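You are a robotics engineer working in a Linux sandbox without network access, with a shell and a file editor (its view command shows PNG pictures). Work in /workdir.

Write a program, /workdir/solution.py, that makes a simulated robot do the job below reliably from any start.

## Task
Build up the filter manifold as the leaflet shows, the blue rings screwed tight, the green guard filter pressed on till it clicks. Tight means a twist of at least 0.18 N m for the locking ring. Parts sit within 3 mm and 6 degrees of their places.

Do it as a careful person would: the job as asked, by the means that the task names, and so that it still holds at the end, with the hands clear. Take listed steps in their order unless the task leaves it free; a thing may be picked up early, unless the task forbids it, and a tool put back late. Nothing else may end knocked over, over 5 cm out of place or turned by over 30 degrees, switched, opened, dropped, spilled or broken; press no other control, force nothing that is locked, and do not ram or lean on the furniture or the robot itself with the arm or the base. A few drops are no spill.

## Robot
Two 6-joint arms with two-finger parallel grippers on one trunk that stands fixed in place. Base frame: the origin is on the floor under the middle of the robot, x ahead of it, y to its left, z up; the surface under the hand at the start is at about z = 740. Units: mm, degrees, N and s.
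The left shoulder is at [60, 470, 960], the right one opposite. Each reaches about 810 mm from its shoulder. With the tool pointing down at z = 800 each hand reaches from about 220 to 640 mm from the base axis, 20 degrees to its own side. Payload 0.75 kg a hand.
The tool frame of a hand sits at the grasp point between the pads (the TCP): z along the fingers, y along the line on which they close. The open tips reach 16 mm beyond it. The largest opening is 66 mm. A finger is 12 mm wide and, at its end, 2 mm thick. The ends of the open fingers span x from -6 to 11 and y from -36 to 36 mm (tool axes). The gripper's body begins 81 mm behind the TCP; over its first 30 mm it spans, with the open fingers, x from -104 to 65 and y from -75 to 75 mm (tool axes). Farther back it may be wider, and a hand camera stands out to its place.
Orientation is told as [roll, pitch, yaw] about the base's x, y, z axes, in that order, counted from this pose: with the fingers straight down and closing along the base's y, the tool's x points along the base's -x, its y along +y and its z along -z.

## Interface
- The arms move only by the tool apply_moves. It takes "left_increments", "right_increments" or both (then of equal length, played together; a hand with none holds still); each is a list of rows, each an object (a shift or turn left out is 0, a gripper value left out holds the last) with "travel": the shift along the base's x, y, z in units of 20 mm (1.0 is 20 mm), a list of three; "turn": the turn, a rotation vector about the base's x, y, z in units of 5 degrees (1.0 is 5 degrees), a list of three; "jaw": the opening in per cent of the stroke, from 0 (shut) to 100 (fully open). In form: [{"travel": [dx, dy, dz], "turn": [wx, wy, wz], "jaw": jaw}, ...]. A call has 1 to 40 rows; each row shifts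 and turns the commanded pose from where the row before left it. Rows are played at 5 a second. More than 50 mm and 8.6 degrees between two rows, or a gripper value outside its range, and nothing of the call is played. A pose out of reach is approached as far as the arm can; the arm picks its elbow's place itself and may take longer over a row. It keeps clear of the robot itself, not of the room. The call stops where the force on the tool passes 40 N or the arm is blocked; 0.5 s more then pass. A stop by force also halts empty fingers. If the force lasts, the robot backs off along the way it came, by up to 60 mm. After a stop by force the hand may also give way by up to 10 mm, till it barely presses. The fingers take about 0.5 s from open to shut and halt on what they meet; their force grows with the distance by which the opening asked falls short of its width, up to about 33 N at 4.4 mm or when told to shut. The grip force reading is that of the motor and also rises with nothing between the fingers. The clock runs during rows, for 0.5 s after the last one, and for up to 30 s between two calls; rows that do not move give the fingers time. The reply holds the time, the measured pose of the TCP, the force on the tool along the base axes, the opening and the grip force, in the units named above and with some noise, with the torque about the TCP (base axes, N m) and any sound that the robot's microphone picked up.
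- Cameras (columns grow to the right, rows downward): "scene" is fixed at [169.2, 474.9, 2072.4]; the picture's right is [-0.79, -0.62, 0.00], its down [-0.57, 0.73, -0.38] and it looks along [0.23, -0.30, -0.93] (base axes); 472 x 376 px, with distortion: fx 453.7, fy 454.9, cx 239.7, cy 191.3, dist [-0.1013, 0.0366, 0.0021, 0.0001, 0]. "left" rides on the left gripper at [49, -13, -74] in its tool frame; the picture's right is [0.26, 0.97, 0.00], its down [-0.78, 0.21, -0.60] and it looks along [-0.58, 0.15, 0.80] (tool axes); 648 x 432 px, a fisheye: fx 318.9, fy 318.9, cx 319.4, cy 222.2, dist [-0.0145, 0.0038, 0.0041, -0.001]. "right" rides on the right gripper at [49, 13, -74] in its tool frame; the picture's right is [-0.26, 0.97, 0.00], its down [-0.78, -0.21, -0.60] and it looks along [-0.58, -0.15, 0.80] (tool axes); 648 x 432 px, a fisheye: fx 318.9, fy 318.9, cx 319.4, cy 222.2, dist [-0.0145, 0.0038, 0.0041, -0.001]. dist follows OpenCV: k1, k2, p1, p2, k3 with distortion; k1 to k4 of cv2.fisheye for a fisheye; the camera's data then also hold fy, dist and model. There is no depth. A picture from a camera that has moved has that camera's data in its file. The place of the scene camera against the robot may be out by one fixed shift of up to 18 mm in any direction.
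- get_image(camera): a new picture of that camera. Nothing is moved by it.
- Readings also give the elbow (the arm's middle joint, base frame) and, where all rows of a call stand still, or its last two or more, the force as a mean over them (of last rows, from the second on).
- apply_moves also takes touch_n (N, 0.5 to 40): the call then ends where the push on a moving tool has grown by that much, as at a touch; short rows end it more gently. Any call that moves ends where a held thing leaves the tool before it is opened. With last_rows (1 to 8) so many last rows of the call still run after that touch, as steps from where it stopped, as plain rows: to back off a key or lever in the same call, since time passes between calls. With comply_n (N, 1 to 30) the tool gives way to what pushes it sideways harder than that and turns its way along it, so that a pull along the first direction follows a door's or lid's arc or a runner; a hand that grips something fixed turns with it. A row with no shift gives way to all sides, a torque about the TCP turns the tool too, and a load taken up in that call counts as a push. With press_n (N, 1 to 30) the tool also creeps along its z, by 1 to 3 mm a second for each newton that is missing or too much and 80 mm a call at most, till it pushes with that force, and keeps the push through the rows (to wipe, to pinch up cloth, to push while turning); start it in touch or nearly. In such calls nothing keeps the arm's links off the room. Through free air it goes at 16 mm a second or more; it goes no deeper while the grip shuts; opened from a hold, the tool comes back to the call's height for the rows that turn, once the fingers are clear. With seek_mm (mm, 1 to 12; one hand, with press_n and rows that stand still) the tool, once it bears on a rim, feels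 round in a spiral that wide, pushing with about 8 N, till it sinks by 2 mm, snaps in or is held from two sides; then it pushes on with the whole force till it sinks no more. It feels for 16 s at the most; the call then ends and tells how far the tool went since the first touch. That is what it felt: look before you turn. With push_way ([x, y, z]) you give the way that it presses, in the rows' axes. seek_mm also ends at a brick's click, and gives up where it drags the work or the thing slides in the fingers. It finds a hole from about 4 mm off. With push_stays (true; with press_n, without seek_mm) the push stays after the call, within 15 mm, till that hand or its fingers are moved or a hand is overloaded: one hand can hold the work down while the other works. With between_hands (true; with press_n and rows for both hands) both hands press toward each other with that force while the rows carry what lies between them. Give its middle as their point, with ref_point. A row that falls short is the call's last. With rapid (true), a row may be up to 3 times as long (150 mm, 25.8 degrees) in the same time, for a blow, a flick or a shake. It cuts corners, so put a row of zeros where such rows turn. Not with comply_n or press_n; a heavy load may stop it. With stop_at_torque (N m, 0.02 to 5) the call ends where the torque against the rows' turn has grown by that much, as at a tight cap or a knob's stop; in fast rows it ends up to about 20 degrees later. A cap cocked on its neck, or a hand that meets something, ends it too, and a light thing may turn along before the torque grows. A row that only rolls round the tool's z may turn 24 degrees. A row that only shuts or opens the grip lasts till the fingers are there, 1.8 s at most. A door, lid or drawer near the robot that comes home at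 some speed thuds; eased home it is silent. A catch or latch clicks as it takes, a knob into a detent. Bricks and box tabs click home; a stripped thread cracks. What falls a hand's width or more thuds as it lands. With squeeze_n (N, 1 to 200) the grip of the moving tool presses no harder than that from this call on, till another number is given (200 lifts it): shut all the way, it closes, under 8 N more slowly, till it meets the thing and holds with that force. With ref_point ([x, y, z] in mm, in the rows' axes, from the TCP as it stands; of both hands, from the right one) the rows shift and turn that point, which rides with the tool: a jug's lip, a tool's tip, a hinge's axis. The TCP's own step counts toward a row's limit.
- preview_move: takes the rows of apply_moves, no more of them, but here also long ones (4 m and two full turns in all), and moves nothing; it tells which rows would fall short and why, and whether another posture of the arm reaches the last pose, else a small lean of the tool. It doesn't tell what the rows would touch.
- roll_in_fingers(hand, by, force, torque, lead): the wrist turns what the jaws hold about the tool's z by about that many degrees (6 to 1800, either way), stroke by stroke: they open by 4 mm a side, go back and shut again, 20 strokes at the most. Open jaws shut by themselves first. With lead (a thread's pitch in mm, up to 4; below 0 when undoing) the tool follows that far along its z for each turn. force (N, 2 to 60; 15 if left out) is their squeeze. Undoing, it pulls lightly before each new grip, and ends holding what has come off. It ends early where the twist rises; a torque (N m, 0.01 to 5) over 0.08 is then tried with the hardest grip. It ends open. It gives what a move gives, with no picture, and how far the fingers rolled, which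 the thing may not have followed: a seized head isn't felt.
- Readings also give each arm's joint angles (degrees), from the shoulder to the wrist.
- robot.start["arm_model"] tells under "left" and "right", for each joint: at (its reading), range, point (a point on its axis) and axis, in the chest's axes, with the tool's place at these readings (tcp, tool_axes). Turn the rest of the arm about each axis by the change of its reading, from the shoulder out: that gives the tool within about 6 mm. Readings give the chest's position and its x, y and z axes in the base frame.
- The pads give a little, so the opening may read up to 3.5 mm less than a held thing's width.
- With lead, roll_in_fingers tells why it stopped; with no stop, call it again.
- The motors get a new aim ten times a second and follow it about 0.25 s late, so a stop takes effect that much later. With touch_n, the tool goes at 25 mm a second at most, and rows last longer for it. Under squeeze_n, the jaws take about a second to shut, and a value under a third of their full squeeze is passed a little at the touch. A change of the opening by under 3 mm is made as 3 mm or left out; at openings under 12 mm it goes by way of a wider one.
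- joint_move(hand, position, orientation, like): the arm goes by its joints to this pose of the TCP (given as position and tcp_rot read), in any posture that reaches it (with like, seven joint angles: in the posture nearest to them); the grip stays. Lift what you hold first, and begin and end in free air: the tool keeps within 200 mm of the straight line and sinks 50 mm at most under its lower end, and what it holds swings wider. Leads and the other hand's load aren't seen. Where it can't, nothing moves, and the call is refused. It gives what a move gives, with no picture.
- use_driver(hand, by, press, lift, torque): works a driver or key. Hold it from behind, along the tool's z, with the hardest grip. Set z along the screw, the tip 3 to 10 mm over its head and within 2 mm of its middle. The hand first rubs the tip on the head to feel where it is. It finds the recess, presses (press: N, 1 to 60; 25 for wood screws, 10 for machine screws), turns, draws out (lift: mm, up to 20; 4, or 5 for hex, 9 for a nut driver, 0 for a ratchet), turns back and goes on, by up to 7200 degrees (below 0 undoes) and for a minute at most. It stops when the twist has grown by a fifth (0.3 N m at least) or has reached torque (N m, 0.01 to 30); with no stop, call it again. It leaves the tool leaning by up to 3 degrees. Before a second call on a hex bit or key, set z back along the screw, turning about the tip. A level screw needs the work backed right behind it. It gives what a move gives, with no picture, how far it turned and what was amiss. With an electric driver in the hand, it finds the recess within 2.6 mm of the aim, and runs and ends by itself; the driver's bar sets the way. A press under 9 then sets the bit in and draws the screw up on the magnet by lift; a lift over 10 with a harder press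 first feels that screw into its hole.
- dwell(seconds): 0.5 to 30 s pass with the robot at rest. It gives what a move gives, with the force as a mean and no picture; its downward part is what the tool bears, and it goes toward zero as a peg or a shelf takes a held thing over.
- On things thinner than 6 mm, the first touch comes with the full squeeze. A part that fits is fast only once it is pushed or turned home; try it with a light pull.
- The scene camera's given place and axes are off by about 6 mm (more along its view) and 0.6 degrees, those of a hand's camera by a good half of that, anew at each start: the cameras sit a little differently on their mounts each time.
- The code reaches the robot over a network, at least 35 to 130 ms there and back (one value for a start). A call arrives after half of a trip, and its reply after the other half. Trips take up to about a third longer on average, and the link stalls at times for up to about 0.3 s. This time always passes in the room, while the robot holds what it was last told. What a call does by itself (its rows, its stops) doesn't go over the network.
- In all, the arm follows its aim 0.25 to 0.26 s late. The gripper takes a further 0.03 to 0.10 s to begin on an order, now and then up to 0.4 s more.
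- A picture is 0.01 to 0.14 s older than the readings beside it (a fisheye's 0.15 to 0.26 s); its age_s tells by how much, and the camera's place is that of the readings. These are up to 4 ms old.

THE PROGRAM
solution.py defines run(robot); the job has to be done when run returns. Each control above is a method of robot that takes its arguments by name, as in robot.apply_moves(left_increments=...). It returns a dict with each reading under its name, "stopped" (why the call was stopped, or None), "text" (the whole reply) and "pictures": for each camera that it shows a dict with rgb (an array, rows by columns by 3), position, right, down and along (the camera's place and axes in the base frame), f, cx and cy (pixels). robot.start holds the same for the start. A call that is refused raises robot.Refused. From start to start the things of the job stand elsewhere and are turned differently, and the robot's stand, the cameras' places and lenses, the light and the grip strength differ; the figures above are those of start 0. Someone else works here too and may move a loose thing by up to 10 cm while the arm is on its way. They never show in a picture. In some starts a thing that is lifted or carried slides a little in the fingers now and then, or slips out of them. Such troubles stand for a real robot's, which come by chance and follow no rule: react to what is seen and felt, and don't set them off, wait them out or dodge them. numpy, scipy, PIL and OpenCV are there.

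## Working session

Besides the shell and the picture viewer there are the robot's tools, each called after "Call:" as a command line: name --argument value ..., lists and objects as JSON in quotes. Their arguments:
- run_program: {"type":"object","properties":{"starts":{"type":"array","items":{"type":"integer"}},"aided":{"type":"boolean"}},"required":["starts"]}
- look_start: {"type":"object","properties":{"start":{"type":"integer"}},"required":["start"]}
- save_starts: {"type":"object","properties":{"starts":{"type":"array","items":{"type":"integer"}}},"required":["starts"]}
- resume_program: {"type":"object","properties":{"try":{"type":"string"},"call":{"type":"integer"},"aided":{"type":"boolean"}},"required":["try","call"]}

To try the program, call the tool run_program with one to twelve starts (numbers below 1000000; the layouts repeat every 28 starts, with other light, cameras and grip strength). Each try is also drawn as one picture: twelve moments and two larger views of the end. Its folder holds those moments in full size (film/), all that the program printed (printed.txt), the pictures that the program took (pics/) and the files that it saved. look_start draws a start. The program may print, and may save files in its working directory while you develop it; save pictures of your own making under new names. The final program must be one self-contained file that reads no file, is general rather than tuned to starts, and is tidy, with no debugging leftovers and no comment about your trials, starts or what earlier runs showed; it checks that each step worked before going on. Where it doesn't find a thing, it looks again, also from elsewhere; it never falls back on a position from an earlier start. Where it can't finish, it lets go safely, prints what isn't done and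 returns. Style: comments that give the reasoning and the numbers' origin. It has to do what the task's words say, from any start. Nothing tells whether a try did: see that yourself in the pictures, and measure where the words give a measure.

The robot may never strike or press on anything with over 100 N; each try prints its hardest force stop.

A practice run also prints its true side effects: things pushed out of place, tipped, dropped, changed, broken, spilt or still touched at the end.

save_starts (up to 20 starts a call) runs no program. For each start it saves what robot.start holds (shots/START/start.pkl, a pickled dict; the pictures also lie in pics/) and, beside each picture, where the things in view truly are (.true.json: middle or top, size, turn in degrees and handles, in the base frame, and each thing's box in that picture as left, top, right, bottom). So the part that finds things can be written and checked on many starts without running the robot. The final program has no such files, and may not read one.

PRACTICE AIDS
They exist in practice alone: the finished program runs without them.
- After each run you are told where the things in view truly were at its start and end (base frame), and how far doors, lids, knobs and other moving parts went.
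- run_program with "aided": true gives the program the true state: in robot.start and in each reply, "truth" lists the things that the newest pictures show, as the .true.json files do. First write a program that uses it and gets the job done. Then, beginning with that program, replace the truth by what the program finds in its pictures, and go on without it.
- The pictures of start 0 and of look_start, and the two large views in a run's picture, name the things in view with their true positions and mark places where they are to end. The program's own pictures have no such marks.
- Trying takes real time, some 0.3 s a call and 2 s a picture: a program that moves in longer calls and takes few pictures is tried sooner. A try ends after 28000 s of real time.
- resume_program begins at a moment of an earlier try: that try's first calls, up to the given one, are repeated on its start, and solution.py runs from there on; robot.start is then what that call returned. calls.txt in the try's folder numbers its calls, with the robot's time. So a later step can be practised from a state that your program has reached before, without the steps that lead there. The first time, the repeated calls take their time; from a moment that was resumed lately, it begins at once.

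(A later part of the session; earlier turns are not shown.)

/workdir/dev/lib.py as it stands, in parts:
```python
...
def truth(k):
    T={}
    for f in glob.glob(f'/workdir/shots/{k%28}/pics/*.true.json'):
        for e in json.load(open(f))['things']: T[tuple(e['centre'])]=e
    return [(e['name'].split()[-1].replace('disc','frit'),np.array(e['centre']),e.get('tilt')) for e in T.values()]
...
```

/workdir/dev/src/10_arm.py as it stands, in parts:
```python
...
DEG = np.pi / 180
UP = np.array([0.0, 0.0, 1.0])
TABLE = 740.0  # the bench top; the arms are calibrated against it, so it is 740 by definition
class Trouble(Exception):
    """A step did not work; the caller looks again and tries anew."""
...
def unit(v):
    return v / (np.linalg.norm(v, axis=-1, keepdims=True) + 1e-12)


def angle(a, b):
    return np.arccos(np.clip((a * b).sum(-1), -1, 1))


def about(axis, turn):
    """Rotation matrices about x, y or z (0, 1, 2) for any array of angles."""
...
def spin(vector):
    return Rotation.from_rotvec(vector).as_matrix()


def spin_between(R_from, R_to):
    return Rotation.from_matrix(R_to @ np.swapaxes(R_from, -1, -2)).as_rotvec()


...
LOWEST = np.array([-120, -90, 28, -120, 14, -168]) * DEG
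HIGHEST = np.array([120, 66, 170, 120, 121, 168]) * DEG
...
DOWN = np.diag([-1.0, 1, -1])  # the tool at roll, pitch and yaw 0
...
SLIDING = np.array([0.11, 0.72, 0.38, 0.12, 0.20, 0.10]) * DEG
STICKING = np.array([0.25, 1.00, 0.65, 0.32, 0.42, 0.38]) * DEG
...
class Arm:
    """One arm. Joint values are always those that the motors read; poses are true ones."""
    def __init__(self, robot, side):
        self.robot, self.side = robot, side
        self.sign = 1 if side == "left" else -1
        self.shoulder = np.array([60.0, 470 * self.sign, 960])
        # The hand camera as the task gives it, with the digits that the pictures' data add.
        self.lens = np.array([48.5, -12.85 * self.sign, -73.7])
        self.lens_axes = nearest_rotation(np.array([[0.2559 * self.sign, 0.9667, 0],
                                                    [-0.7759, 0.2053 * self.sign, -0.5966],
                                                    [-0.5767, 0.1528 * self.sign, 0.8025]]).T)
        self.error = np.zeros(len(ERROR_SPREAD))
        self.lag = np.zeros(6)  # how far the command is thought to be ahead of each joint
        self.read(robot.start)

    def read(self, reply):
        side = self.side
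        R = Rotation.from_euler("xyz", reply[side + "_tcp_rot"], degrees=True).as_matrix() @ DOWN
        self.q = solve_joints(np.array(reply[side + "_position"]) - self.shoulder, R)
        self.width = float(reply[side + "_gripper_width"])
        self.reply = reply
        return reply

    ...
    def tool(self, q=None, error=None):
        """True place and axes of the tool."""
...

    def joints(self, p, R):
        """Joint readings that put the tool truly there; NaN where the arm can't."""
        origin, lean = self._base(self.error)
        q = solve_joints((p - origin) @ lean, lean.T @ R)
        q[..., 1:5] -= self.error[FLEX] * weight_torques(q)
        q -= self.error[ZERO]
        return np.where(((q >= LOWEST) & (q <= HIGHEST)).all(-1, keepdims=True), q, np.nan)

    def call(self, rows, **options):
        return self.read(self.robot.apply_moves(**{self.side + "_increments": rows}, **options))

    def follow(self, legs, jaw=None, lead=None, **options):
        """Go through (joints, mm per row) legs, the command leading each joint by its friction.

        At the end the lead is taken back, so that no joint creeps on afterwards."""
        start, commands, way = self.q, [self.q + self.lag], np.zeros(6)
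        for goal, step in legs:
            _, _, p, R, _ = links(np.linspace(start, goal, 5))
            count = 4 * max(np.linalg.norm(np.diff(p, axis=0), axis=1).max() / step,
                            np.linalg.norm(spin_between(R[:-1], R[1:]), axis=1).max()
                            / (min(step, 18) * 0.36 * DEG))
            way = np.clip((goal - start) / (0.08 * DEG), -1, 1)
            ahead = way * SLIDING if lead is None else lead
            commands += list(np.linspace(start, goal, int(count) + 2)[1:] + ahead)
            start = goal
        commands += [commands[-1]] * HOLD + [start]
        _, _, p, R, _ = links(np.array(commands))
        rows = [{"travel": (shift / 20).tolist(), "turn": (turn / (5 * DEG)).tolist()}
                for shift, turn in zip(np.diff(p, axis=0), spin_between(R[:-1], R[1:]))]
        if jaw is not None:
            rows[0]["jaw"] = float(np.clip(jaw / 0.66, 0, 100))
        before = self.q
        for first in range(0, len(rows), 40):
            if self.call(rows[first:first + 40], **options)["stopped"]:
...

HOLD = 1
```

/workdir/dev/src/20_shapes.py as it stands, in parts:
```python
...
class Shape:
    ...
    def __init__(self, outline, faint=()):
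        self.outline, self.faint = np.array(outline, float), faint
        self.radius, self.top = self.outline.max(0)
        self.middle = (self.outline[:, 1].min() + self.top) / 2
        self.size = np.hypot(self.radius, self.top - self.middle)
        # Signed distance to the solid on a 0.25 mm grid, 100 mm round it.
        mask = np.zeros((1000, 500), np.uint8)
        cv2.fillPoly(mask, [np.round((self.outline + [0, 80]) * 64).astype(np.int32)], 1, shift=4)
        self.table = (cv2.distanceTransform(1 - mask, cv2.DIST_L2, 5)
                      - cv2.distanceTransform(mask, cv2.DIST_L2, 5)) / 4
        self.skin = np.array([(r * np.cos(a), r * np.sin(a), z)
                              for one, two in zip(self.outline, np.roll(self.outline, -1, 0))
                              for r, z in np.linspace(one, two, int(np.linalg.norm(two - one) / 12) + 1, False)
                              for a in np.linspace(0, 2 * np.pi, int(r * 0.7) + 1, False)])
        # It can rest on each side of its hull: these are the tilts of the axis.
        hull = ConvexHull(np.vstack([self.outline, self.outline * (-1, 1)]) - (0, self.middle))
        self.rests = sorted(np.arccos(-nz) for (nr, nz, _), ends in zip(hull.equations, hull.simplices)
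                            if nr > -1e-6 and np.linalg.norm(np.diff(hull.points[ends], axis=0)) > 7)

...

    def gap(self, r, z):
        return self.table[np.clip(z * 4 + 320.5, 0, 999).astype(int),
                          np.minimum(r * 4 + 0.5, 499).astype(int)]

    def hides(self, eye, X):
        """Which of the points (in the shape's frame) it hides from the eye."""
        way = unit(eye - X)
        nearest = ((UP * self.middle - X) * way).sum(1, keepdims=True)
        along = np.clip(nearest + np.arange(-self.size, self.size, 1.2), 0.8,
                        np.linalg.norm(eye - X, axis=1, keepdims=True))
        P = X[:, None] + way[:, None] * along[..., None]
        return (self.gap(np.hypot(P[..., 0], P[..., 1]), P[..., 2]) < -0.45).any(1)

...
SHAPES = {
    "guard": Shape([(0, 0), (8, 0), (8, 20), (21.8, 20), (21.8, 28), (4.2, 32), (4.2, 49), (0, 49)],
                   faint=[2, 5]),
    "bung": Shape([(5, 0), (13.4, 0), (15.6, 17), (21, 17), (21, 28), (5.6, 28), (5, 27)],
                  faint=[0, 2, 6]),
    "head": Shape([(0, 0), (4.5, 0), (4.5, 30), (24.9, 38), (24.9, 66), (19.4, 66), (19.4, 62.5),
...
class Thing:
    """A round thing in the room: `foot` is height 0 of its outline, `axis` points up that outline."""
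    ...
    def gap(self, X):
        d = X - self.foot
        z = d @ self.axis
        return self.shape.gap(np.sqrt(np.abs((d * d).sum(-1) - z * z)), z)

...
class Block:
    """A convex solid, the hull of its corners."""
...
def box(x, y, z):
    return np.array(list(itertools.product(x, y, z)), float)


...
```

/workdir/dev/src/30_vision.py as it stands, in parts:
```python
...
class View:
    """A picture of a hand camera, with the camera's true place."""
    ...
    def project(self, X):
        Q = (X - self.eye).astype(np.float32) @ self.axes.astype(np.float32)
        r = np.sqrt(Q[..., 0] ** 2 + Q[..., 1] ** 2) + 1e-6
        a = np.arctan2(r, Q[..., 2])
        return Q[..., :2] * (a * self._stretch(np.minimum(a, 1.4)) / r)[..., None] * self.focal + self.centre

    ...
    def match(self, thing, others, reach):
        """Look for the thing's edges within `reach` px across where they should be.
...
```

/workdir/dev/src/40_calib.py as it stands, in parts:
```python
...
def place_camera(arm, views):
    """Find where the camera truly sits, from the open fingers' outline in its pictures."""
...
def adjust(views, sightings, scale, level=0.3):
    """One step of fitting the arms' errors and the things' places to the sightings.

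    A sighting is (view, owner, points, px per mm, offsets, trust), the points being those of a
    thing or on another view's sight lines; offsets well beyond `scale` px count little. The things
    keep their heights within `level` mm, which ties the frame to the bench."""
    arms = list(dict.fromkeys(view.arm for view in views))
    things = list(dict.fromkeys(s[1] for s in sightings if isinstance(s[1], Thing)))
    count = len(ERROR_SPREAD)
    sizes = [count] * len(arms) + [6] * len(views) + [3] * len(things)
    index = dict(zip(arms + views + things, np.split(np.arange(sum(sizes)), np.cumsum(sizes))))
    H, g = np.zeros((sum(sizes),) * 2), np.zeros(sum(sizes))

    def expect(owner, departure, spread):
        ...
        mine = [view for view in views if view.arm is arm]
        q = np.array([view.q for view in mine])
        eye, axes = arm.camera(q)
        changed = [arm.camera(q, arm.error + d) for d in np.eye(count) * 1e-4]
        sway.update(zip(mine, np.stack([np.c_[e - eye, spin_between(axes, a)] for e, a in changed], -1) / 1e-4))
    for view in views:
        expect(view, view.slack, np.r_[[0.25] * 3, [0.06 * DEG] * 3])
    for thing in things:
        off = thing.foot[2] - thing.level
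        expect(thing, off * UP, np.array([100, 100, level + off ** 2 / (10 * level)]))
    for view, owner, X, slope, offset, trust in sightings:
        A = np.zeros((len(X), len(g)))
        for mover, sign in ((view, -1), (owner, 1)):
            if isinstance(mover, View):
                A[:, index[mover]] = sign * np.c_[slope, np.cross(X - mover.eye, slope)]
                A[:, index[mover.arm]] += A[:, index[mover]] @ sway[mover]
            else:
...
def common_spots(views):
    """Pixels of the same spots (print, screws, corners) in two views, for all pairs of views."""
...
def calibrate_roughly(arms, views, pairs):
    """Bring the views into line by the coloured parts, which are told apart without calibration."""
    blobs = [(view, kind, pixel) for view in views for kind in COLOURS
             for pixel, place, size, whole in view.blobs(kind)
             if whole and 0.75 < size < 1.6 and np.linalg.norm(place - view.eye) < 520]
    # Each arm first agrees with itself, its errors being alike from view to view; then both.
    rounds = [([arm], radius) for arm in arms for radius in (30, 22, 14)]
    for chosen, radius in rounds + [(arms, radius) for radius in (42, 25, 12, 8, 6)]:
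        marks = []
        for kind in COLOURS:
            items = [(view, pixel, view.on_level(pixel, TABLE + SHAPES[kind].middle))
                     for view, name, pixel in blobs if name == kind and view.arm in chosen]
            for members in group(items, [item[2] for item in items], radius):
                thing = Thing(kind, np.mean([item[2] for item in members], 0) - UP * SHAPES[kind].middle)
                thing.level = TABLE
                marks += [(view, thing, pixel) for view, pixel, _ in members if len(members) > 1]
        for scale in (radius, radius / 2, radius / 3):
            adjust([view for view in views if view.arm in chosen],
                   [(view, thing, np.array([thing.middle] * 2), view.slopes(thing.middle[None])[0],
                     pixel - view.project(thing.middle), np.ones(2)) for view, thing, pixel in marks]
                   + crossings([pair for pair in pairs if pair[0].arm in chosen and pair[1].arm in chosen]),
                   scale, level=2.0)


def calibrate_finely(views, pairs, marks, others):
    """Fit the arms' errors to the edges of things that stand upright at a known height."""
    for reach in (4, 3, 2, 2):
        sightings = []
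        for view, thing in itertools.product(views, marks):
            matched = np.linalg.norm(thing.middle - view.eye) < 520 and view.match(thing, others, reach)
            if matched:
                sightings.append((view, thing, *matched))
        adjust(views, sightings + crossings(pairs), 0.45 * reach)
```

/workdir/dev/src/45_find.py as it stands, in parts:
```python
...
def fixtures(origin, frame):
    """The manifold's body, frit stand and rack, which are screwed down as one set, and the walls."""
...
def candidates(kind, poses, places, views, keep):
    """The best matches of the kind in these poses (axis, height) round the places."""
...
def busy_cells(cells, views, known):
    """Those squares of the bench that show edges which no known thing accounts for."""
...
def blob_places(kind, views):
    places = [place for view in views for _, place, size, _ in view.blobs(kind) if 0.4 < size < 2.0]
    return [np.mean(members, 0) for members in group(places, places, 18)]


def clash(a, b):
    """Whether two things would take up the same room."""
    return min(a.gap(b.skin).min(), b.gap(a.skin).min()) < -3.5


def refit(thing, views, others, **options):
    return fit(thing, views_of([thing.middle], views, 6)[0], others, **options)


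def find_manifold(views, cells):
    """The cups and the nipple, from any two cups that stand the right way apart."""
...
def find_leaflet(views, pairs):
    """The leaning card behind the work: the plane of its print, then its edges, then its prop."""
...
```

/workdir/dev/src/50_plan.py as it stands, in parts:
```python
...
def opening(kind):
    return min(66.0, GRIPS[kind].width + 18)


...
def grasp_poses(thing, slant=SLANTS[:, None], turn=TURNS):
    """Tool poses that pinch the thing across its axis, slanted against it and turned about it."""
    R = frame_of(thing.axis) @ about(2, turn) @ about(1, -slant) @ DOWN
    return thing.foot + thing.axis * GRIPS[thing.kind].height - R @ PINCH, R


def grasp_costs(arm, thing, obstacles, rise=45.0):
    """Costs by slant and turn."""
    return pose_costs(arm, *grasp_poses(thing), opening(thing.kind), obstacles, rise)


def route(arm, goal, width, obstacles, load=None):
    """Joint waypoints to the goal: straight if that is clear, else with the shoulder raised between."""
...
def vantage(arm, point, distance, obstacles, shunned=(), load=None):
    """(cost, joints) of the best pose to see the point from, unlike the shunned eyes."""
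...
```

```bash
cd /workdir; python3 - <<'E'
p='/workdir/dev/src/20_shapes.py'; s=open(p).read()
s=s.replace('''        # Signed distance to the solid on a 0.25 mm grid, 100 mm round it.
''','''        # Signed distances on a 0.25 mm grid: to the thing, and to it with its hollows filled.
''')
s=s.replace('''        self.table = (cv2.distanceTransform(1 - mask, cv2.DIST_L2, 5)
                      - cv2.distanceTransform(mask, cv2.DIST_L2, 5)) / 4
''','''        self.hollow, self.filled = (
            (cv2.distanceTransform(1 - solid, cv2.DIST_L2, 5) - cv2.distanceTransform(solid, cv2.DIST_L2, 5)) / 4
            for solid in (mask, np.maximum.accumulate(mask[:, ::-1], 1)[:, ::-1].copy()))
''')
s=s.replace('''    def gap(self, r, z):
        return self.table[np.clip(z * 4 + 320.5, 0, 999).astype(int),
                          np.minimum(r * 4 + 0.5, 499).astype(int)]
''','''    @staticmethod
    def cell(r, z):
        return np.clip(z * 4 + 320.5, 0, 999).astype(int), np.minimum(r * 4 + 0.5, 499).astype(int)
''')
s=s.replace("(self.gap(np.hypot(P[..., 0], P[..., 1]), P[..., 2]) < -0.45)","(self.hollow[self.cell(np.hypot(P[..., 0], P[..., 1]), P[..., 2])] < -0.45)")
s=s.replace("self.shape.gap(np.sqrt(np.abs((d * d).sum(-1) - z * z)), z)","self.shape.filled[self.shape.cell(np.sqrt(np.abs((d * d).sum(-1) - z * z)), z)]")
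open(p,'w').write(s)
E
cat > dev/src/60_bench.py <<'E'
# ----------------------------------------------------------------------------- the bench

STEPS = ("guard", "bung", "head", "frit", "funnel", "ring", "lid")  # the leaflet's order
COUNTS = {kind: 1 if kind == "guard" else 3 for kind in STEPS}

# Poses of the left hand (the right one mirrors them) for the first look round: x, y, z, and
# heading, tilt and roll in degrees. They cover the arm's side, high enough for an arm that is
# not yet calibrated, and differ enough to tell the errors of its joints apart.
SURVEY = [(280, 430, 980, 0, -8, 0), (440, 440, 980, 0, 0, 0), (590, 410, 980, -10, 12, 0),
          (560, 140, 970, -20, 22, 0), (430, 130, 970, -25, 0, 0), (280, 130, 980, -15, -8, 0),
          (430, 290, 940, -95, 15, 0), (470, 130, 920, -42, 42, 0), (470, 150, 950, -40, 22, -70),
          (400, 260, 940, 45, 15, 0)]
REST = (250, 500, 1040, 0, 0, 0)  # out of the other arm's way and sight


def posture(arm, x, y, z, heading, tilt, roll):
    R = about(2, arm.sign * heading * DEG) @ about(1, -tilt * DEG) @ DOWN @ about(2, arm.sign * roll * DEG)
    return arm.joints(np.array([x, arm.sign * y, z], float), R)


class Bench:
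    """What is known of the work place, and the looking that keeps it up to date."""

    def __init__(self, robot):
        self.robot = robot
        self.arms = [Arm(robot, "left"), Arm(robot, "right")]
        self.solids, self.walls = [], [Block(corners) for corners in ROBOT]
        self.stacks, self.loose = [], []  # each stack: its cup or nipple, then what sits on it
        self.origin, self.frame = None, None
        self.working = None  # the arm that is away from its rest

    def things(self, *but):
        """Everything on the bench that can hide something."""
        return [thing for thing in self.solids + self.loose + sum(self.stacks, []) if thing not in but]

    def obstacles(self, *but):
        return self.things(*but) + self.walls

    def missing(self):
        known = collections.Counter(thing.kind for thing in self.loose + sum(self.stacks, []))
        return {kind: count - known[kind] for kind, count in COUNTS.items() if known[kind] < count}

    def cells(self):
        grid = box(np.arange(BENCH_X[0] + 30, 370, CELL), np.arange(BENCH_Y[0] + 30, BENCH_Y[1], CELL), [20])
        return self.origin + grid @ self.frame.T

    def look(self, arm):
        return View(arm, self.robot.get_image(camera=arm.side)["pictures"][arm.side])

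    def travel(self, arm, goal, jaw=None):
        """Take the arm to these joints round everything known, the other arm resting meanwhile."""
        if self.working not in (arm, None):
            self.rest()
        self.working = arm
        load = None if arm.load is None else arm.load.skin
        way = route(arm, goal, max(arm.width, jaw or 0), self.obstacles(), load)
        if arm.follow([(q, 40) for q in way], jaw):
            raise Trouble("the %s arm was stopped: %s" % (arm.side, arm.reply["stopped"]))

    def rest(self):
        if self.working is not None:
            self.travel(self.working, posture(self.working, *REST), jaw=66)
            self.working = None

    def view_from(self, point, distance, shunned=(), arms=None):
        """A picture of the point by the arm that gets it best, from another side than those shunned."""
        offers = [(*vantage(arm, point, distance, self.obstacles(), [view.eye for view in shunned]), arm)
                  for arm in arms or self.arms]
        cost, q, arm = min(offers, key=lambda offer: offer[0] + 2 * (offer[2] is not self.working))
        if not np.isfinite(cost):
            raise Trouble("no pose shows that place")
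        self.travel(arm, q, jaw=66)
        return self.look(arm)

    def survey(self):
        """Look round with both hands; calibrate the arms; find the fixtures and the parts."""
        views, (left, right) = [], self.arms
        right.follow([(posture(right, *REST), 45)])
        for arm in self.arms:
            for pose in SURVEY:
                arm.follow([(posture(arm, *pose), 45)])
                views.append(self.look(arm))
            place_camera(arm, views[-len(SURVEY):])
            if arm is left:
                arm.follow([(posture(arm, *REST), 45)])
        self.working = right
        self.understand(views)
        for arm, y in ((right, -130), (right, -20), (left, 20), (left, 130)):
            views.append(self.view_from(self.origin + self.frame @ (0, y, 60), 190, views[20:][-1:], [arm]))
        self.calibrate(views, common_spots(views))
        self.search(views, self.cells())
        return views

    def understand(self, views):
        pairs = common_spots(views)
        calibrate_roughly(self.arms, views, pairs)
        seats = find_manifold(views, box(np.arange(300, 650, CELL), np.arange(-270, 400, CELL), [TABLE + 50]))
        if seats is None:
            raise Trouble("the manifold was not found")
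        self.stacks = [[seat] for seat in seats]
        for seat in seats:
            refit(seat, views, seats, spread=(3, 3, 1), tilt=0.001)
        self.lay_out(views, pairs)
        self.search(views, self.cells(), thorough=False)
        self.calibrate(views, pairs)

    def lay_out(self, views, pairs):
        cups = np.array([stack[0].foot for stack in self.stacks[:3]])
        along = unit((cups[2] - cups[0]) * (1, 1, 0))
        self.origin, self.frame = np.r_[cups.mean(0)[:2], TABLE], np.array([np.cross(along, UP), along, UP]).T
        solids, walls = fixtures(self.origin, self.frame)
        self.solids = solids + [find_leaflet(views, pairs)]
        self.walls = walls + [Block(corners) for corners in ROBOT]

    def calibrate(self, views, pairs):
        marks = [stack[0] for stack in self.stacks] + [
            thing for thing in self.loose
            if thing.kind != "head" and thing.axis[2] > 0.999 and abs(thing.foot[2] - TABLE) < 2]
        for mark in marks:
            mark.axis = UP
        calibrate_finely(views, pairs, marks, self.things())
        self.lay_out(views, pairs)
        for thing in self.loose:
            if thing not in marks:
                refit(thing, views, self.things(), spread=(3, 3, 3), tilt=0.1)

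    def search(self, views, cells, thorough=True):
        """Look in these pictures and squares for the parts whose place isn't known.

        The likely poses are tried first: standing, then any rest, then leaning on something."""
        for stage in range(3 if thorough else 1):
            for coloured in (True, False):
                kinds = [kind for kind in self.missing() if (kind in COLOURS) == coloured]
                busy = busy_cells(cells, views, self.things()) if kinds and not coloured else []
                found = []
                for kind in kinds:
                    shape = SHAPES[kind]
                    poses = shape.poses([[0], shape.rests[1:], np.radians([25, 120, 150])][stage])
                    places = busy if not coloured else [
                        place for place in blob_places(kind, views)
                        if np.linalg.norm(cells - place, axis=1).min() < CELL
                        and all(thing.gap(place) > 5 for thing in self.loose if thing.kind == kind)]
                    found += candidates(kind, poses, places, views, 8)
                    if kind == "frit" and stage == 0:
                        posts = self.origin + box([FRIT_STAND], np.arange(-90, 91, CELL), [POST]) @ self.frame.T
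                        found += candidates(kind, [(UP, POST + shape.middle)], posts, views, 4)
                self.accept(found, views, tilt=0.1 if stage else 0.02)

    def accept(self, found, views, tilt):
        for thing in found:
            refit(thing, views, self.things(), spread=(10, 10, 3), tilt=tilt)
        for thing in sorted(found, key=lambda thing: -thing.score):
            if (thing.score > SURE and thing.kind in self.missing()
                    and not any(clash(thing, other) for other in self.things())):
                self.loose.append(thing)
E
python3 - <<'E'
p='/workdir/dev/src/40_calib.py'; s=open(p).read()
s=s.replace("off = thing.foot[2] - thing.level","off = thing.foot[2] - TABLE").replace("                thing.level = TABLE\n","").replace("keep their heights within `level` mm","stand on the bench within `level` mm").replace("stand upright at a known height","stand upright on the bench")
open(p,'w').write(s)
p='/workdir/dev/src/10_arm.py'; s=open(p).read()
s=s.replace("commands += [commands[-1]] * HOLD + [start]","commands += [commands[-1]] * hold + [start]").replace("jaw=None, lead=None, **options","jaw=None, lead=None, hold=0, **options").replace("\n\n\nHOLD = 1","")
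s=s.replace("        self.read(robot.start)\n","        self.load = None  # the part in the fingers, in the tool's frame\n        self.read(robot.start)\n")
open(p,'w').write(s)
E
cat > /tmp/t1.py <<'E'
exec(open('/workdir/dev/lib.py').read())
for k in map(int,sys.argv[1:]):
    arms,views=load(f'runs/011_start{k}/log.pkl'); t0=time.time()
    B=Bench(arms[0].robot); B.arms=arms
    for a in arms: place_camera(a,[v for v in views if v.arm is a])
    B.understand(views); print('understand',time.time()-t0,B.missing(),len(busy_cells(B.cells(),views,B.things())),len(B.cells()))
    B.search(views,B.cells()); print('search',time.time()-t0,B.missing())
    T=truth(k)
    for t in B.loose:
        if t.kind in('head','frit') or t.score<.7:
            e=[((t.middle-c),ti) for n,c,ti in T if n==t.kind]; e=min(e,key=lambda x:np.linalg.norm(x[0])) if e else None
            print(t.kind,t.foot,'%.2f %.0f'%(t.score,angle(t.axis,UP)/DEG),e)
    for a in arms: a.robot=None
    B.robot=None
    pickle.dump(dump(B),open(f'/tmp/B{k}.pkl','wb'))
E
cat > dev/d_state.py <<'E'
import pickle,time,base64,zlib
def dump(B):
    T=lambda t:(t.kind,t.foot,t.axis,{k:v for k,v in t.__dict__.items() if k not in('shape',)})
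    return dict(arms=[{k:(T(v) if isinstance(v,Thing) else v) for k,v in a.__dict__.items() if k not in('robot','reply')} for a in B.arms],solids=[b.corners for b in B.solids],walls=[b.corners for b in B.walls],
        stacks=[[T(t) for t in s] for s in B.stacks],loose=[T(t) for t in B.loose],origin=B.origin,frame=B.frame,working=None if B.working is None else B.arms.index(B.working))
def restore(B,D):
    def T(e):
        t=Thing(*e[:3]); t.__dict__.update(e[3]); return t
    for a,d in zip(B.arms,D['arms']):
        a.__dict__.update(d)
        if a.load is not None: a.load=T(a.load)
    B.solids=[Block(c) for c in D['solids']]; B.walls=[Block(c) for c in D['walls']]; B.stacks=[[T(t) for t in s] for s in D['stacks']]; B.loose=[T(t) for t in D['loose']]
    B.origin,B.frame=D['origin'],D['frame']; B.working=None if D['working'] is None else B.arms[D['working']]
    return B
E
echo "exec(open('/workdir/dev/d_state.py').read())" >> dev/lib.py
(python3 /tmp/t1.py 0 31 > /tmp/o1 2>&1 & python3 /tmp/t1.py 41 35 > /tmp/o2 2>&1; wait); cat /tmp/o1 /tmp/o2
```

```text
understand 32.76344108581543 {'head': 1} 128 312
search 93.43772149085999 {'head': 1}
head [524.76  44.13 739.8 ] 0.73 1 (array([-2.73, -4.03, -0.2 ]), 0)
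frit [362.62 163.23 753.73] 0.68 1 (array([-1.4 , -1.83, -0.27]), 0)
head [769.58 298.06 739.46] 0.63 1 (array([-0.14, -7.76, -0.55]), 0)
frit [361.69  92.96 753.62] 0.67 1 (array([-2.31, -2.09, -0.38]), 0)
frit [360.77  22.79 753.53] 0.65 2 (array([-3.26, -2.29, -0.47]), 0)
understand 25.162460565567017 {'head': 1, 'lid': 1} 163 312
search 124.27876329421997 {'lid': 1}
funnel [ 369.07 -298.61  739.95] 0.69 0 (array([-6.93, -2.61, -0.05]), 0)
head [566.12 -30.48 739.86] 0.76 1 (array([-4.54, -4.52, -0.14]), 0)
frit [309.17 -27.77 753.79] 0.67 1 (array([-4.85, -2.82, -0.21]), 0)
head [393.97  90.   740.07] 0.75 0 (array([-4.03, -2.88,  0.07]), 0)
frit [310.12  52.14 753.41] 0.69 2 (array([-4.9 , -2.94, -0.59]), 0)
frit [309.97 112.59 753.57] 0.69 0 (array([-4.03, -2.43, -0.43]), 0)
head [542.34 264.94 743.49] 0.72 62 (array([-2.75, -3.62,  0.06]), 61)
understand 29.109662771224976 {'head': 1} 121 312
search 89.44303226470947 {}
guard [ 433.1  -207.79  740.25] 0.70 0 None
head [573.09 -26.35 739.87] 0.78 0 (array([ 2.29, -0.47, -0.13]), 0)
frit [315.14 -29.48 752.  ] 0.67 1 (array([ 1.21, -4.47, -2.  ]), 0)
lid [ 421.72 -298.16  739.86] 0.68 0 (array([ 2.72, -1.16,  0.36]), 0)
frit [315.93 113.7  753.67] 0.66 1 (array([ 1.89, -1.33, -0.33]), 0)
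head [640.15 456.47 736.57] 0.47 1 (array([ 0.45,  0.07, -3.43]), 0)
frit [316.12  43.43 753.74] 0.70 1 (array([ 2.15, -1.57, -0.26]), 0)
head [654.14 225.53 808.7 ] 0.71 148 (array([ 2.67,  0.81, -0.25]), 147)
understand 31.537113666534424 {'head': 2} 142 312
search 99.40828371047974 {'head': 2}
bung [658.05 390.48 738.45] 0.62 7 (array([ 0.96,  1.18, -1.65]), 0)
head [675.81  42.04 738.84] 0.44 3 (array([ 1.44,  0.31, -1.19]), 0)
frit [364.97  94.41 753.92] 0.71 1 (array([ 0.97, -0.62, -0.08]), 0)
frit [365.1   24.25 753.98] 0.72 1 (array([ 1.16, -0.76, -0.02]), 0)
frit [364.66 164.74 754.23] 0.69 0 (array([ 0.67, -0.26,  0.23]), 0)
```

```bash
cd /workdir
cat > dev/src/70_hand.py <<'E'
# ----------------------------------------------------------------------------- handling

def carried(arm):
    """The part in the fingers, in the room's frame."""
    p, R = arm.tool()
    return Thing(arm.load.kind, p + R @ arm.load.foot, R @ arm.load.axis)


def hold(arm, thing):
    p, R = arm.tool()
    arm.load = Thing(thing.kind, (thing.foot - p) @ R, thing.axis @ R)


def glide(arm, p, R, step=6.0, jaw=None, **options):
    """Go straight to this tool pose, `step` mm a row."""
    p0, R0 = arm.tool()
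    shares = np.linspace(0, 1, int(np.linalg.norm(p - p0) / 30) + 2)[1:, None]
    way = arm.joints(p0 + shares * (p - p0), spin(shares * spin_between(R0, R)) @ R0, slack=6 * DEG)
    if not np.isfinite(way).all():
        raise Trouble("out of the %s arm's reach" % arm.side)
    return arm.follow([(q, step) for q in way], jaw, **options)


def settle(arm, point, goal, across=0.6, height=1.0, tries=7):
    """Creep till a point that rides with the tool (tool frame) is at the goal.

    The wrist's joints stick least and have the shortest levers, so they do the small
    corrections. A joint that stayed stuck gets a larger lead the next time."""
    extra = np.zeros(6)
    for _ in range(tries):
        p, R = arm.tool()
        off = goal - p - R @ point
        print('   settle', off.round(1))
        if np.linalg.norm(off[:2]) < across and abs(off[2]) < height:
            return True
        p1, R1 = arm.tool(arm.q + np.eye(6) * 1e-4)
        slopes = (p1 + R1 @ point - p - R @ point).T / 1e-4
        scale = np.array([across, across, height])
        best = None
        for used in ([3, 4], [1, 3, 4], [0, 1, 3, 4], [1, 2, 3, 4], [0, 1, 2, 3, 4]):
            turns = spin_between(R, R1).T[:, used] / 1e-4
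            A = np.vstack([slopes[:, used] / scale[:, None] * 2, turns / (0.7 * DEG)])
            b = np.r_[off / scale * 2, 0, 0, 0]
            change = np.zeros(6)
            change[used] = np.linalg.lstsq(A, b, rcond=None)[0]
            cost = ((A @ change[used] - b) ** 2).sum() + np.array([3, 1.5, 5, 0, 0])[used].sum()
            if best is None or cost < best[0]:
                best = cost, change
        change, before = best[1] * (np.abs(best[1]) > 0.03 * DEG), arm.q
        arm.follow([(before + change, 3)], lead=np.sign(change) * (SLIDING + extra), hold=1)
        stuck = (change != 0) & ((arm.q - before) * np.sign(change) < 0.3 * np.abs(change))
        print('      want', (change / DEG).round(2), 'got', ((arm.q - before) / DEG).round(2))
        extra = np.where(stuck, extra + 0.4 * (STICKING - SLIDING), 0)
    return False


def grip(arm, jaw, squeeze=200):
    arm.call([{"jaw": float(np.clip(jaw / 0.66, 0, 100))}], squeeze_n=squeeze)
E
python3 - <<'E'
p='/workdir/dev/src/10_arm.py'; s=open(p).read()
s=s.replace("def joints(self, p, R):","def joints(self, p, R, slack=0.0):").replace("((q >= LOWEST) & (q <= HIGHEST)).all(-1, keepdims=True), q, np.nan)","((q >= LOWEST - slack) & (q <= HIGHEST + slack)).all(-1, keepdims=True), q, np.nan)")
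open(p,'w').write(s)
E
cat > dev/d_run.py <<'E'
np.set_printoptions(precision=1,suppress=True,linewidth=200)
class Proxy:
    def __init__(s,robot,n=0): s.r=robot; s.n=n; s.start=robot.start; s.Refused=robot.Refused; s.t=0
    def __getattr__(s,k):
        f=getattr(s.r,k)
        def g(**kw):
            rep=f(**kw); s.n+=1; s.t=rep.get('time',s.t); return rep
        return g
def checkpoint(B,name):
    B.arms[0].read(B.robot.dwell(seconds=0.5)); pickle.dump((B.robot.n,dump(B)),open(f'ck_{name}.pkl','wb')); print('CHECK',name,B.robot.n,'t',B.robot.t,'cpu %.0f'%time.process_time())
def begin(robot):
    if STATE:
        n,D=pickle.loads(zlib.decompress(base64.b64decode(STATE))); return restore(Bench(Proxy(robot,n)),D)
    return Bench(Proxy(robot))
def draw(v,things=(),others=(),s=2):
    im=cv2.resize(v.rgb[...,::-1],None,fx=s,fy=s,interpolation=cv2.INTER_CUBIC)
    for t in things:
        m=v.match(t,list(things)+list(others),2)
        if m:
            for u in v.project(m[0]): cv2.circle(im,tuple(np.round(((u+.5)*s-.5)*16).astype(int)),12,(0,255,255) if t.kind not in('lid','frit','funnel') else (255,0,255),-1,shift=4)
    return im[::-1,::-1].copy()
def shot(B,v,things,name):
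    cv2.imwrite(f'v{B.robot.n:04d}_{name}.jpg',draw(v,things,B.things()))
    pickle.dump(dict(side=v.arm.side,rgb=cv2.imencode('.png',v.rgb)[1],d={k:x for k,x in v.__dict__.items() if k not in('arm','rgb','free','smooth','grain')},things=[(t.kind,t.foot,t.axis) for t in things]),open(f'v{B.robot.n:04d}_{name}.pkl','wb'))
def tell(arm,tag=''):
    r=arm.reply; s=arm.side; txt=r['text']; i=txt.find('time:')
    print('  ',tag,'p',arm.tool()[0],'F',np.array(r[s+'_contact_force']),'T',r[s+'_ft_torque'],'w',arm.width,r[s+'_gripper_force'],r['stopped'],{k:v for k,v in r.items() if not k.startswith(('left','right','chest','text','time','pictures','stopped','truth'))},txt[:i].replace('\n',' ')[:400])
E
cat > dev/build.py <<'E'
"""build.py main.py [checkpoint.pkl] | build.py final"""
import sys,glob,base64,zlib,pickle
D='/workdir/dev/'
parts=[open(f).read() for f in sorted(glob.glob(D+'src/[0-9]*.py'))]
if sys.argv[1]!='final':
    state=''
    if len(sys.argv)>2:
        raw=open(sys.argv[2],'rb').read(); state=base64.b64encode(zlib.compress(raw)).decode(); print('call',pickle.loads(raw)[0])
    parts+=[f'STATE={state!r}',open(D+'d_state.py').read(),open(D+'d_run.py').read(),open(D+sys.argv[1]).read()]
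open('/workdir/solution.py','w').write('\n\n'.join(p.rstrip('\n')+'\n' for p in parts))
E
cat > dev/t_a.py <<'E'
import os,socket
def run(robot):
    print(os.cpu_count(),socket.gethostname(),os.getcwd(),os.path.exists('/workdir/dev'),cv2.getNumThreads())
    B=begin(robot); LOG=[]; look=B.look
    def look2(arm):
        pic=B.robot.get_image(camera=arm.side)['pictures'][arm.side]; LOG.append((arm.side,arm.reply,pic)); return View(arm,pic)
    B.look=look2
    views=B.survey()
    pickle.dump((robot.start,LOG),open('log.pkl','wb'))
    print(B.missing(),B.origin); checkpoint(B,'survey')
E
python3 dev/build.py t_a.py
```

```text
(no output)
```

Call:
run_program --starts '[0,35,29,34]'

```text
start 0: the program ran to its end; ended at 123 s after 52 calls; force stops 0; side effects: none; picture: runs/012_start0/film.png
truly, at the start (base frame, mm): rubber bung middle [670.0, 311.0, 754.0], turned 127.0 degrees; filter head middle [770.0, 306.0, 773.0], turned -19.0 degrees; frit disc middle [364.0, 165.0, 757.0], turned -90.0 degrees; filter funnel middle [615.0, -9.0, 771.0], turned 128.0 degrees; funnel lid middle [534.0, -273.0, 752.0], turned -50.0 degrees; rubber bung middle [523.0, 434.0, 754.0], turned -124.0 degrees; filter head middle [528.0, 48.0, 773.0], turned 162.0 degrees; frit disc middle [364.0, 95.0, 757.0], turned -90.0 degrees; filter funnel middle [502.0, -143.0, 771.0], turned 122.0 degrees; funnel lid middle [375.0, -168.0, 752.0], turned -68.0 degrees; rubber bung middle [346.0, 271.0, 754.0], turned -153.0 degrees; filter head middle [596.0, 177.0, 779.0], turned -140.0 degrees; frit disc middle [364.0, 25.0, 757.0], turned -90.0 degrees; filter funnel middle [361.0, -78.0, 771.0], turned 122.0 degrees; funnel lid middle [391.0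, -267.0, 752.0], turned -102.0 degrees; locking ring middle [430.0, 322.0, 748.0], turned 24.0 degrees
truly, at the end (base frame, mm): rubber bung middle [670.0, 311.0, 754.0], turned 127.0 degrees; filter head middle [770.0, 306.0, 773.0], turned -19.0 degrees; frit disc middle [364.0, 165.0, 757.0], turned -90.0 degrees; filter funnel middle [615.0, -9.0, 771.0], turned 128.0 degrees; funnel lid middle [534.0, -273.0, 752.0], turned -50.0 degrees; rubber bung middle [523.0, 434.0, 754.0], turned -124.0 degrees; filter head middle [528.0, 48.0, 773.0], turned 162.0 degrees; frit disc middle [364.0, 95.0, 757.0], turned -90.0 degrees; filter funnel middle [502.0, -143.0, 771.0], turned 122.0 degrees; funnel lid middle [375.0, -168.0, 752.0], turned -68.0 degrees; rubber bung middle [346.0, 271.0, 754.0], turned -153.0 degrees; filter head middle [596.0, 177.0, 779.0], turned -140.0 degrees; frit disc middle [364.0, 25.0, 757.0], turned -90.0 degrees; filter funnel middle [361.0, -78.0, 771.0], turned 122.0 degrees; funnel lid middle [391.0, -267.0, 752.0], turned -102.0 degrees; locking ring middle [430.0, 322.0, 748.0], turned 24.0 degrees
2 vm /workdir/runs/012_start0 True 2
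{'head': 1} [487.9  91.1 740. ]
CHECK survey 52 t 122.9 cpu 113

start 35: the program ran to its end; ended at 122 s after 52 calls; force stops 0; side effects: none; picture: runs/012_start35/film.png
truly, at the start (base frame, mm): rubber bung middle [390.0, 257.0, 754.0], turned -138.0 degrees; filter head middle [528.0, 309.0, 765.0], turned 124.0 degrees; frit disc middle [364.0, 165.0, 757.0], turned -90.0 degrees; filter funnel middle [447.0, 75.0, 771.0], turned -68.0 degrees; funnel lid middle [457.0, -319.0, 752.0], turned -32.0 degrees; rubber bung middle [656.0, 388.0, 754.0], turned 60.0 degrees; filter head middle [673.0, 41.0, 773.0], turned 79.0 degrees; frit disc middle [364.0, 95.0, 757.0], turned -90.0 degrees; filter funnel middle [385.0, -103.0, 771.0], turned 62.0 degrees; funnel lid middle [531.0, 124.0, 752.0], turned 33.0 degrees; rubber bung middle [395.0, 386.0, 754.0], turned 30.0 degrees; filter head middle [433.0, 305.0, 765.0], turned 174.0 degrees; frit disc middle [364.0, 25.0, 757.0], turned -90.0 degrees; filter funnel middle [564.0, -99.0, 771.0], turned -27.0 degrees; funnel lid middle [707.0, -187.0, 752.0], turned 140.0 degrees; locking ring middle [599.0, 508.0, 748.0], turned 27.0 degrees
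truly, at the end (base frame, mm): rubber bung middle [390.0, 257.0, 754.0], turned -138.0 degrees; filter head middle [528.0, 309.0, 765.0], turned 124.0 degrees; frit disc middle [364.0, 165.0, 757.0], turned -90.0 degrees; filter funnel middle [447.0, 75.0, 771.0], turned -68.0 degrees; funnel lid middle [457.0, -319.0, 752.0], turned -32.0 degrees; rubber bung middle [656.0, 388.0, 754.0], turned 60.0 degrees; filter head middle [673.0, 41.0, 773.0], turned 79.0 degrees; frit disc middle [364.0, 95.0, 757.0], turned -90.0 degrees; filter funnel middle [385.0, -103.0, 771.0], turned 62.0 degrees; funnel lid middle [531.0, 124.0, 752.0], turned 33.0 degrees; rubber bung middle [395.0, 386.0, 754.0], turned 30.0 degrees; filter head middle [433.0, 305.0, 765.0], turned 174.0 degrees; frit disc middle [364.0, 25.0, 757.0], turned -90.0 degrees; filter funnel middle [564.0, -99.0, 771.0], turned -27.0 degrees; funnel lid middle [707.0, -187.0, 752.0], turned 140.0 degrees; locking ring middle [510.0, 414.0, 748.0], turned 112.0 degrees
2 vm /workdir/runs/012_start35 True 2
{'head': 2} [490.8  95.1 740. ]
CHECK survey 52 t 121.7 cpu 116

start 29: the program ran to its end; ended at 122 s after 52 calls; force stops 0; side effects: none; picture: runs/012_start29/film.png
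truly, at the start (base frame, mm): rubber bung middle [373.0, 357.0, 754.0], turned 91.0 degrees; filter head middle [623.0, 44.0, 773.0], turned 30.0 degrees; frit disc middle [314.0, 165.0, 757.0], turned -90.0 degrees; filter funnel middle [477.0, 17.0, 771.0], turned -98.0 degrees; funnel lid middle [572.0, -251.0, 752.0], turned -176.0 degrees; rubber bung middle [294.0, 411.0, 754.0], turned 72.0 degrees; filter head middle [434.0, 475.0, 773.0], turned 30.0 degrees; frit disc middle [314.0, 95.0, 757.0], turned -90.0 degrees; filter funnel middle [472.0, -133.0, 771.0], turned 135.0 degrees; funnel lid middle [359.0, -406.0, 752.0], turned 75.0 degrees; rubber bung middle [390.0, 103.0, 754.0], turned -24.0 degrees; filter head middle [454.0, 358.0, 773.0], turned -67.0 degrees; frit disc middle [314.0, 25.0, 757.0], turned -90.0 degrees; filter funnel middle [316.0, -159.0, 771.0], turned -42.0 degrees; funnel lid middle [424.0, -266.0, 752.0], turned -4.0 degrees; locking ring middle [501.0, 388.0, 748.0], turned 42.0 degrees
truly, at the end (base frame, mm): rubber bung middle [373.0, 357.0, 754.0], turned 91.0 degrees; filter head middle [623.0, 44.0, 773.0], turned 30.0 degrees; frit disc middle [314.0, 165.0, 757.0], turned -90.0 degrees; filter funnel middle [477.0, 17.0, 771.0], turned -98.0 degrees; funnel lid middle [572.0, -251.0, 752.0], turned -176.0 degrees; rubber bung middle [294.0, 411.0, 754.0], turned 72.0 degrees; filter head middle [434.0, 475.0, 773.0], turned 30.0 degrees; frit disc middle [314.0, 95.0, 757.0], turned -90.0 degrees; filter funnel middle [472.0, -133.0, 771.0], turned 135.0 degrees; funnel lid middle [359.0, -406.0, 752.0], turned 75.0 degrees; rubber bung middle [390.0, 103.0, 754.0], turned -24.0 degrees; filter head middle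 [454.0, 358.0, 773.0], turned -67.0 degrees; frit disc middle [314.0, 25.0, 757.0], turned -90.0 degrees; filter funnel middle [316.0, -159.0, 771.0], turned -42.0 degrees; funnel lid middle [424.0, -266.0, 752.0], turned -4.0 degrees; locking ring middle [501.0, 388.0, 748.0], turned 42.0 degrees
2 vm /workdir/runs/012_start29 True 2
{} [437.8 101.8 740. ]
CHECK survey 52 t 122.1 cpu 71

start 34: the program ran to its end; ended at 120 s after 52 calls; force stops 0; side effects: none; picture: runs/012_start34/film.png
truly, at the start (base frame, mm): rubber bung middle [422.0, 548.0, 754.0], turned 148.0 degrees; filter head middle [666.0, 463.0, 773.0], turned -84.0 degrees; frit disc middle [414.0, 165.0, 757.0], turned -90.0 degrees; filter funnel middle [659.0, -102.0, 771.0], turned -68.0 degrees; funnel lid middle [420.0, -83.0, 752.0], turned -84.0 degrees; rubber bung middle [481.0, 165.0, 754.0], turned 148.0 degrees; filter head middle [613.0, 421.0, 773.0], turned -65.0 degrees; frit disc middle [414.0, 95.0, 757.0], turned -90.0 degrees; filter funnel middle [628.0, -282.0, 771.0], turned -93.0 degrees; funnel lid middle [405.0, -334.0, 752.0], turned 134.0 degrees; rubber bung middle [475.0, 369.0, 754.0], turned -25.0 degrees; filter head middle [578.0, 245.0, 777.0], turned -91.0 degrees; frit disc middle [414.0, 25.0, 757.0], turned -90.0 degrees; filter funnel middle [707.0, -201.0, 771.0], turned 167.0 degrees; funnel lid middle [557.0, -144.0, 752.0], turned 35.0 degrees; locking ring middle [520.0, 468.0, 748.0], turned 94.0 degrees
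truly, at the end (base frame, mm): rubber bung middle [422.0, 548.0, 754.0], turned 148.0 degrees; filter head middle [666.0, 463.0, 773.0], turned -84.0 degrees; frit disc middle [414.0, 165.0, 757.0], turned -90.0 degrees; filter funnel middle [659.0, -102.0, 771.0], turned -68.0 degrees; funnel lid middle [420.0, -83.0, 752.0], turned -84.0 degrees; rubber bung middle [481.0, 165.0, 754.0], turned 148.0 degrees; filter head middle [613.0, 421.0, 773.0], turned -65.0 degrees; frit disc middle [414.0, 95.0, 757.0], turned -90.0 degrees; filter funnel middle [628.0, -282.0, 771.0], turned -93.0 degrees; funnel lid middle [405.0, -334.0, 752.0], turned 134.0 degrees; rubber bung middle [475.0, 369.0, 754.0], turned -25.0 degrees; filter head middle [578.0, 245.0, 777.0], turned -91.0 degrees; frit disc middle [414.0, 25.0, 757.0], turned -90.0 degrees; filter funnel middle [707.0, -201.0, 771.0], turned 167.0 degrees; funnel lid middle [557.0, -144.0, 752.0], turned 35.0 degrees; locking ring middle [520.0, 468.0, 748.0], turned 94.0 degrees
2 vm /workdir/runs/012_start34 True 2
{'head': 2} [535.8  94.8 740. ]
CHECK survey 52 t 119.7 cpu 106
```

```bash
cd /workdir; cat > dev/x_common.py <<'E'
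def choose(B,thing,seat,arm,rise=45.):
    a=grasp_costs(arm,thing,B.obstacles(thing)); goal=Thing(thing.kind,seat)
    b=grasp_costs(arm,goal,B.obstacles(thing),rise); b[np.abs(SLANTS)>GRIPS[thing.kind].slant]=np.inf
    i=(a.min(1)+b.min(1)+(SLANTS/(30*DEG))**2).argmin(); print(thing.kind,thing.foot,arm.side,'slant',SLANTS[i]/DEG,'turn',TURNS[a[i].argmin()]/DEG,TURNS[b[i].argmin()]/DEG,a[i].min(),b[i].min())
    return SLANTS[i],TURNS[a[i].argmin()],TURNS[b[i].argmin()]
def pick(B,arm,thing,slant,turn):
    p,R=grasp_poses(thing,slant,turn)
    B.travel(arm,arm.joints(p-HOVER*R[:,2],R),jaw=opening(thing.kind))
    v=B.look(arm); f0=thing.foot.copy(); fit(thing,[v],B.things(),spread=(4,4,.5),tilt=.01,reaches=(6,4,2,2)); print('  hover fit',thing.foot-f0,'%.2f'%thing.score); shot(B,v,[thing],thing.kind+'_hover')
    p,R=grasp_poses(thing,slant,turn)
    glide(arm,p+UP*1.5,R,step=10); settle(arm,PINCH,p+R@PINCH,across=1.2,height=1.0)
    tell(arm,'open'); grip(arm,0,GRIPS[thing.kind].squeeze); tell(arm,'shut')
    hold(arm,thing); arm.load.foot[1]-= (arm.load.foot+arm.load.axis*GRIPS[thing.kind].height)[1]; B.loose.remove(thing)
    p,R=arm.tool(); glide(arm,p+UP*45,R,step=10); tell(arm,'lifted'); inspect(B,arm)
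def inspect(B,arm,name='held'):
    v=B.look(arm); t=carried(arm); old=arm.load
    fit(t,[v],(),spread=(3,.5,3),tilt=(.02,.15,.02),frame=arm.tool()[1],reaches=(8,5,3,2,2)); hold(arm,t)
    print('  in hand: foot',arm.load.foot,'d',arm.load.foot-old.foot,'axis d',(arm.load.axis-old.axis)/DEG,'%.2f'%t.score); shot(B,v,[t],t.kind+'_'+name); return v
def over(arm,foot,turn=None):
    """tool pose that stands the load upright at foot"""
    t=carried(arm); p,R=arm.tool(); R=spin(np.cross(t.axis,UP))@R
    if turn is not None:
        y=R[:,1]; R=about(2,turn+np.pi/2-np.arctan2(y[1],y[0]))@R
    return foot-R@arm.load.foot,R
def bring(B,arm,stack,seat,turn,depth):
    i=np.argmin(np.abs(SLANTS-0)); y=grasp_poses(Thing('ring',seat),0.,turn)[1][:,1]; turn=np.arctan2(y[1],y[0])-np.pi/2
    R=about(2,turn)@ (lambda Rn:about(2,np.pi/2-np.arctan2(Rn[1,1],Rn[0,1]))@Rn)(spin(np.cross(arm.load.axis@arm.tool()[1].T,UP))@arm.tool()[1]) if 0 else None
    a=arm.load.axis; yy=unit(np.array([0,1.,0])-a*a[1]); Rl=np.array([np.cross(yy,a),yy,a]); R=about(2,turn)@Rl
    p=seat-R@arm.load.foot
    B.travel(arm,arm.joints(p+UP*(depth+22),R)); v=inspect(B,arm,'over')
    top=stack[-1]; f0=top.foot.copy(); c=Thing(top.kind,top.foot,top.axis); fit(c,[v],B.things(top)+[carried(arm)],spread=(1.5,1.5,.3),tilt=.001,reaches=(4,3,2)); print('  target d',c.foot-f0,'%.2f'%c.score)
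    shot(B,v,[carried(arm),c],'target'); seat=seat+(c.foot-f0)*(1,1,0)
    p,R=over(arm,seat+UP*(depth+4)); glide(arm,p,R,step=5); settle(arm,arm.load.foot,seat+UP*(depth+3),across=.6,height=1.5)
    return seat
def release(B,arm,stack,seat):
    t=carried(arm); print('  foot-seat',t.foot-seat,'axis',t.axis/DEG); grip(arm,opening(t.kind)); arm.load=None; tell(arm,'released')
    p,R=arm.tool(); glide(arm,p-R[:,2]*HOVER,R,step=10); print('  retreat err',arm.tool()[0]-(p-R[:,2]*HOVER)); v=B.look(arm); t.axis=UP
    fit(t,[v],B.things(),spread=(1,1,6),tilt=.05,reaches=(6,4,2,2)); print('  placed foot-seat',t.foot-seat,'axis',t.axis/DEG,'%.2f'%t.score); stack.append(t); shot(B,v,stack,t.kind+'_placed')
def nearest(B,kind,xy): return min([t for t in B.loose if t.kind==kind],key=lambda t:np.linalg.norm(t.foot[:2]-xy))
def push(arm,n,seek=None,rows=5):
    o=dict(seek_mm=seek) if seek else {}
    arm.call([{}]*rows,press_n=n,push_way=[0,0,-1],**o); arm.lag*=0; tell(arm,f'push {n} {seek}'); print('     foot',carried(arm).foot,'t',arm.reply['time'])
E
cat > /tmp/x.py <<'E'
def run(robot):
    B=begin(robot); L,Rr=B.arms
    t=nearest(B,'guard',(0,0)); st=B.stacks[3]; seat=st[0].foot+UP*45.2
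    s,a,b=choose(B,t,seat,Rr); pick(B,Rr,t,s,a); seat=bring(B,Rr,st,seat,b,12.3); checkpoint(B,'guard_over')
    push(Rr,6); push(Rr,14); push(Rr,22); push(Rr,30); inspect(B,Rr,'pushed'); release(B,Rr,st,seat); checkpoint(B,'guard')
    t=nearest(B,'bung',(346,271)); st=B.stacks[2]; seat=st[0].foot+UP*(61.3-17)
    s,a,b=choose(B,t,seat,L); pick(B,L,t,s,a); seat=bring(B,L,st,seat,b,17); checkpoint(B,'bung_over')
    push(L,6); push(L,14); push(L,22); push(L,30); inspect(B,L,'pushed'); release(B,L,st,seat); checkpoint(B,'bung')
E
cat dev/x_common.py /tmp/x.py > dev/t_x.py; python3 dev/build.py t_x.py runs/012_start0/ck_survey.pkl; tail -3 runs/012_start0/calls.txt
```

```text
call 52
50 91.8 s apply_moves
51 91.9 s get_image
52 122.9 s dwell
```

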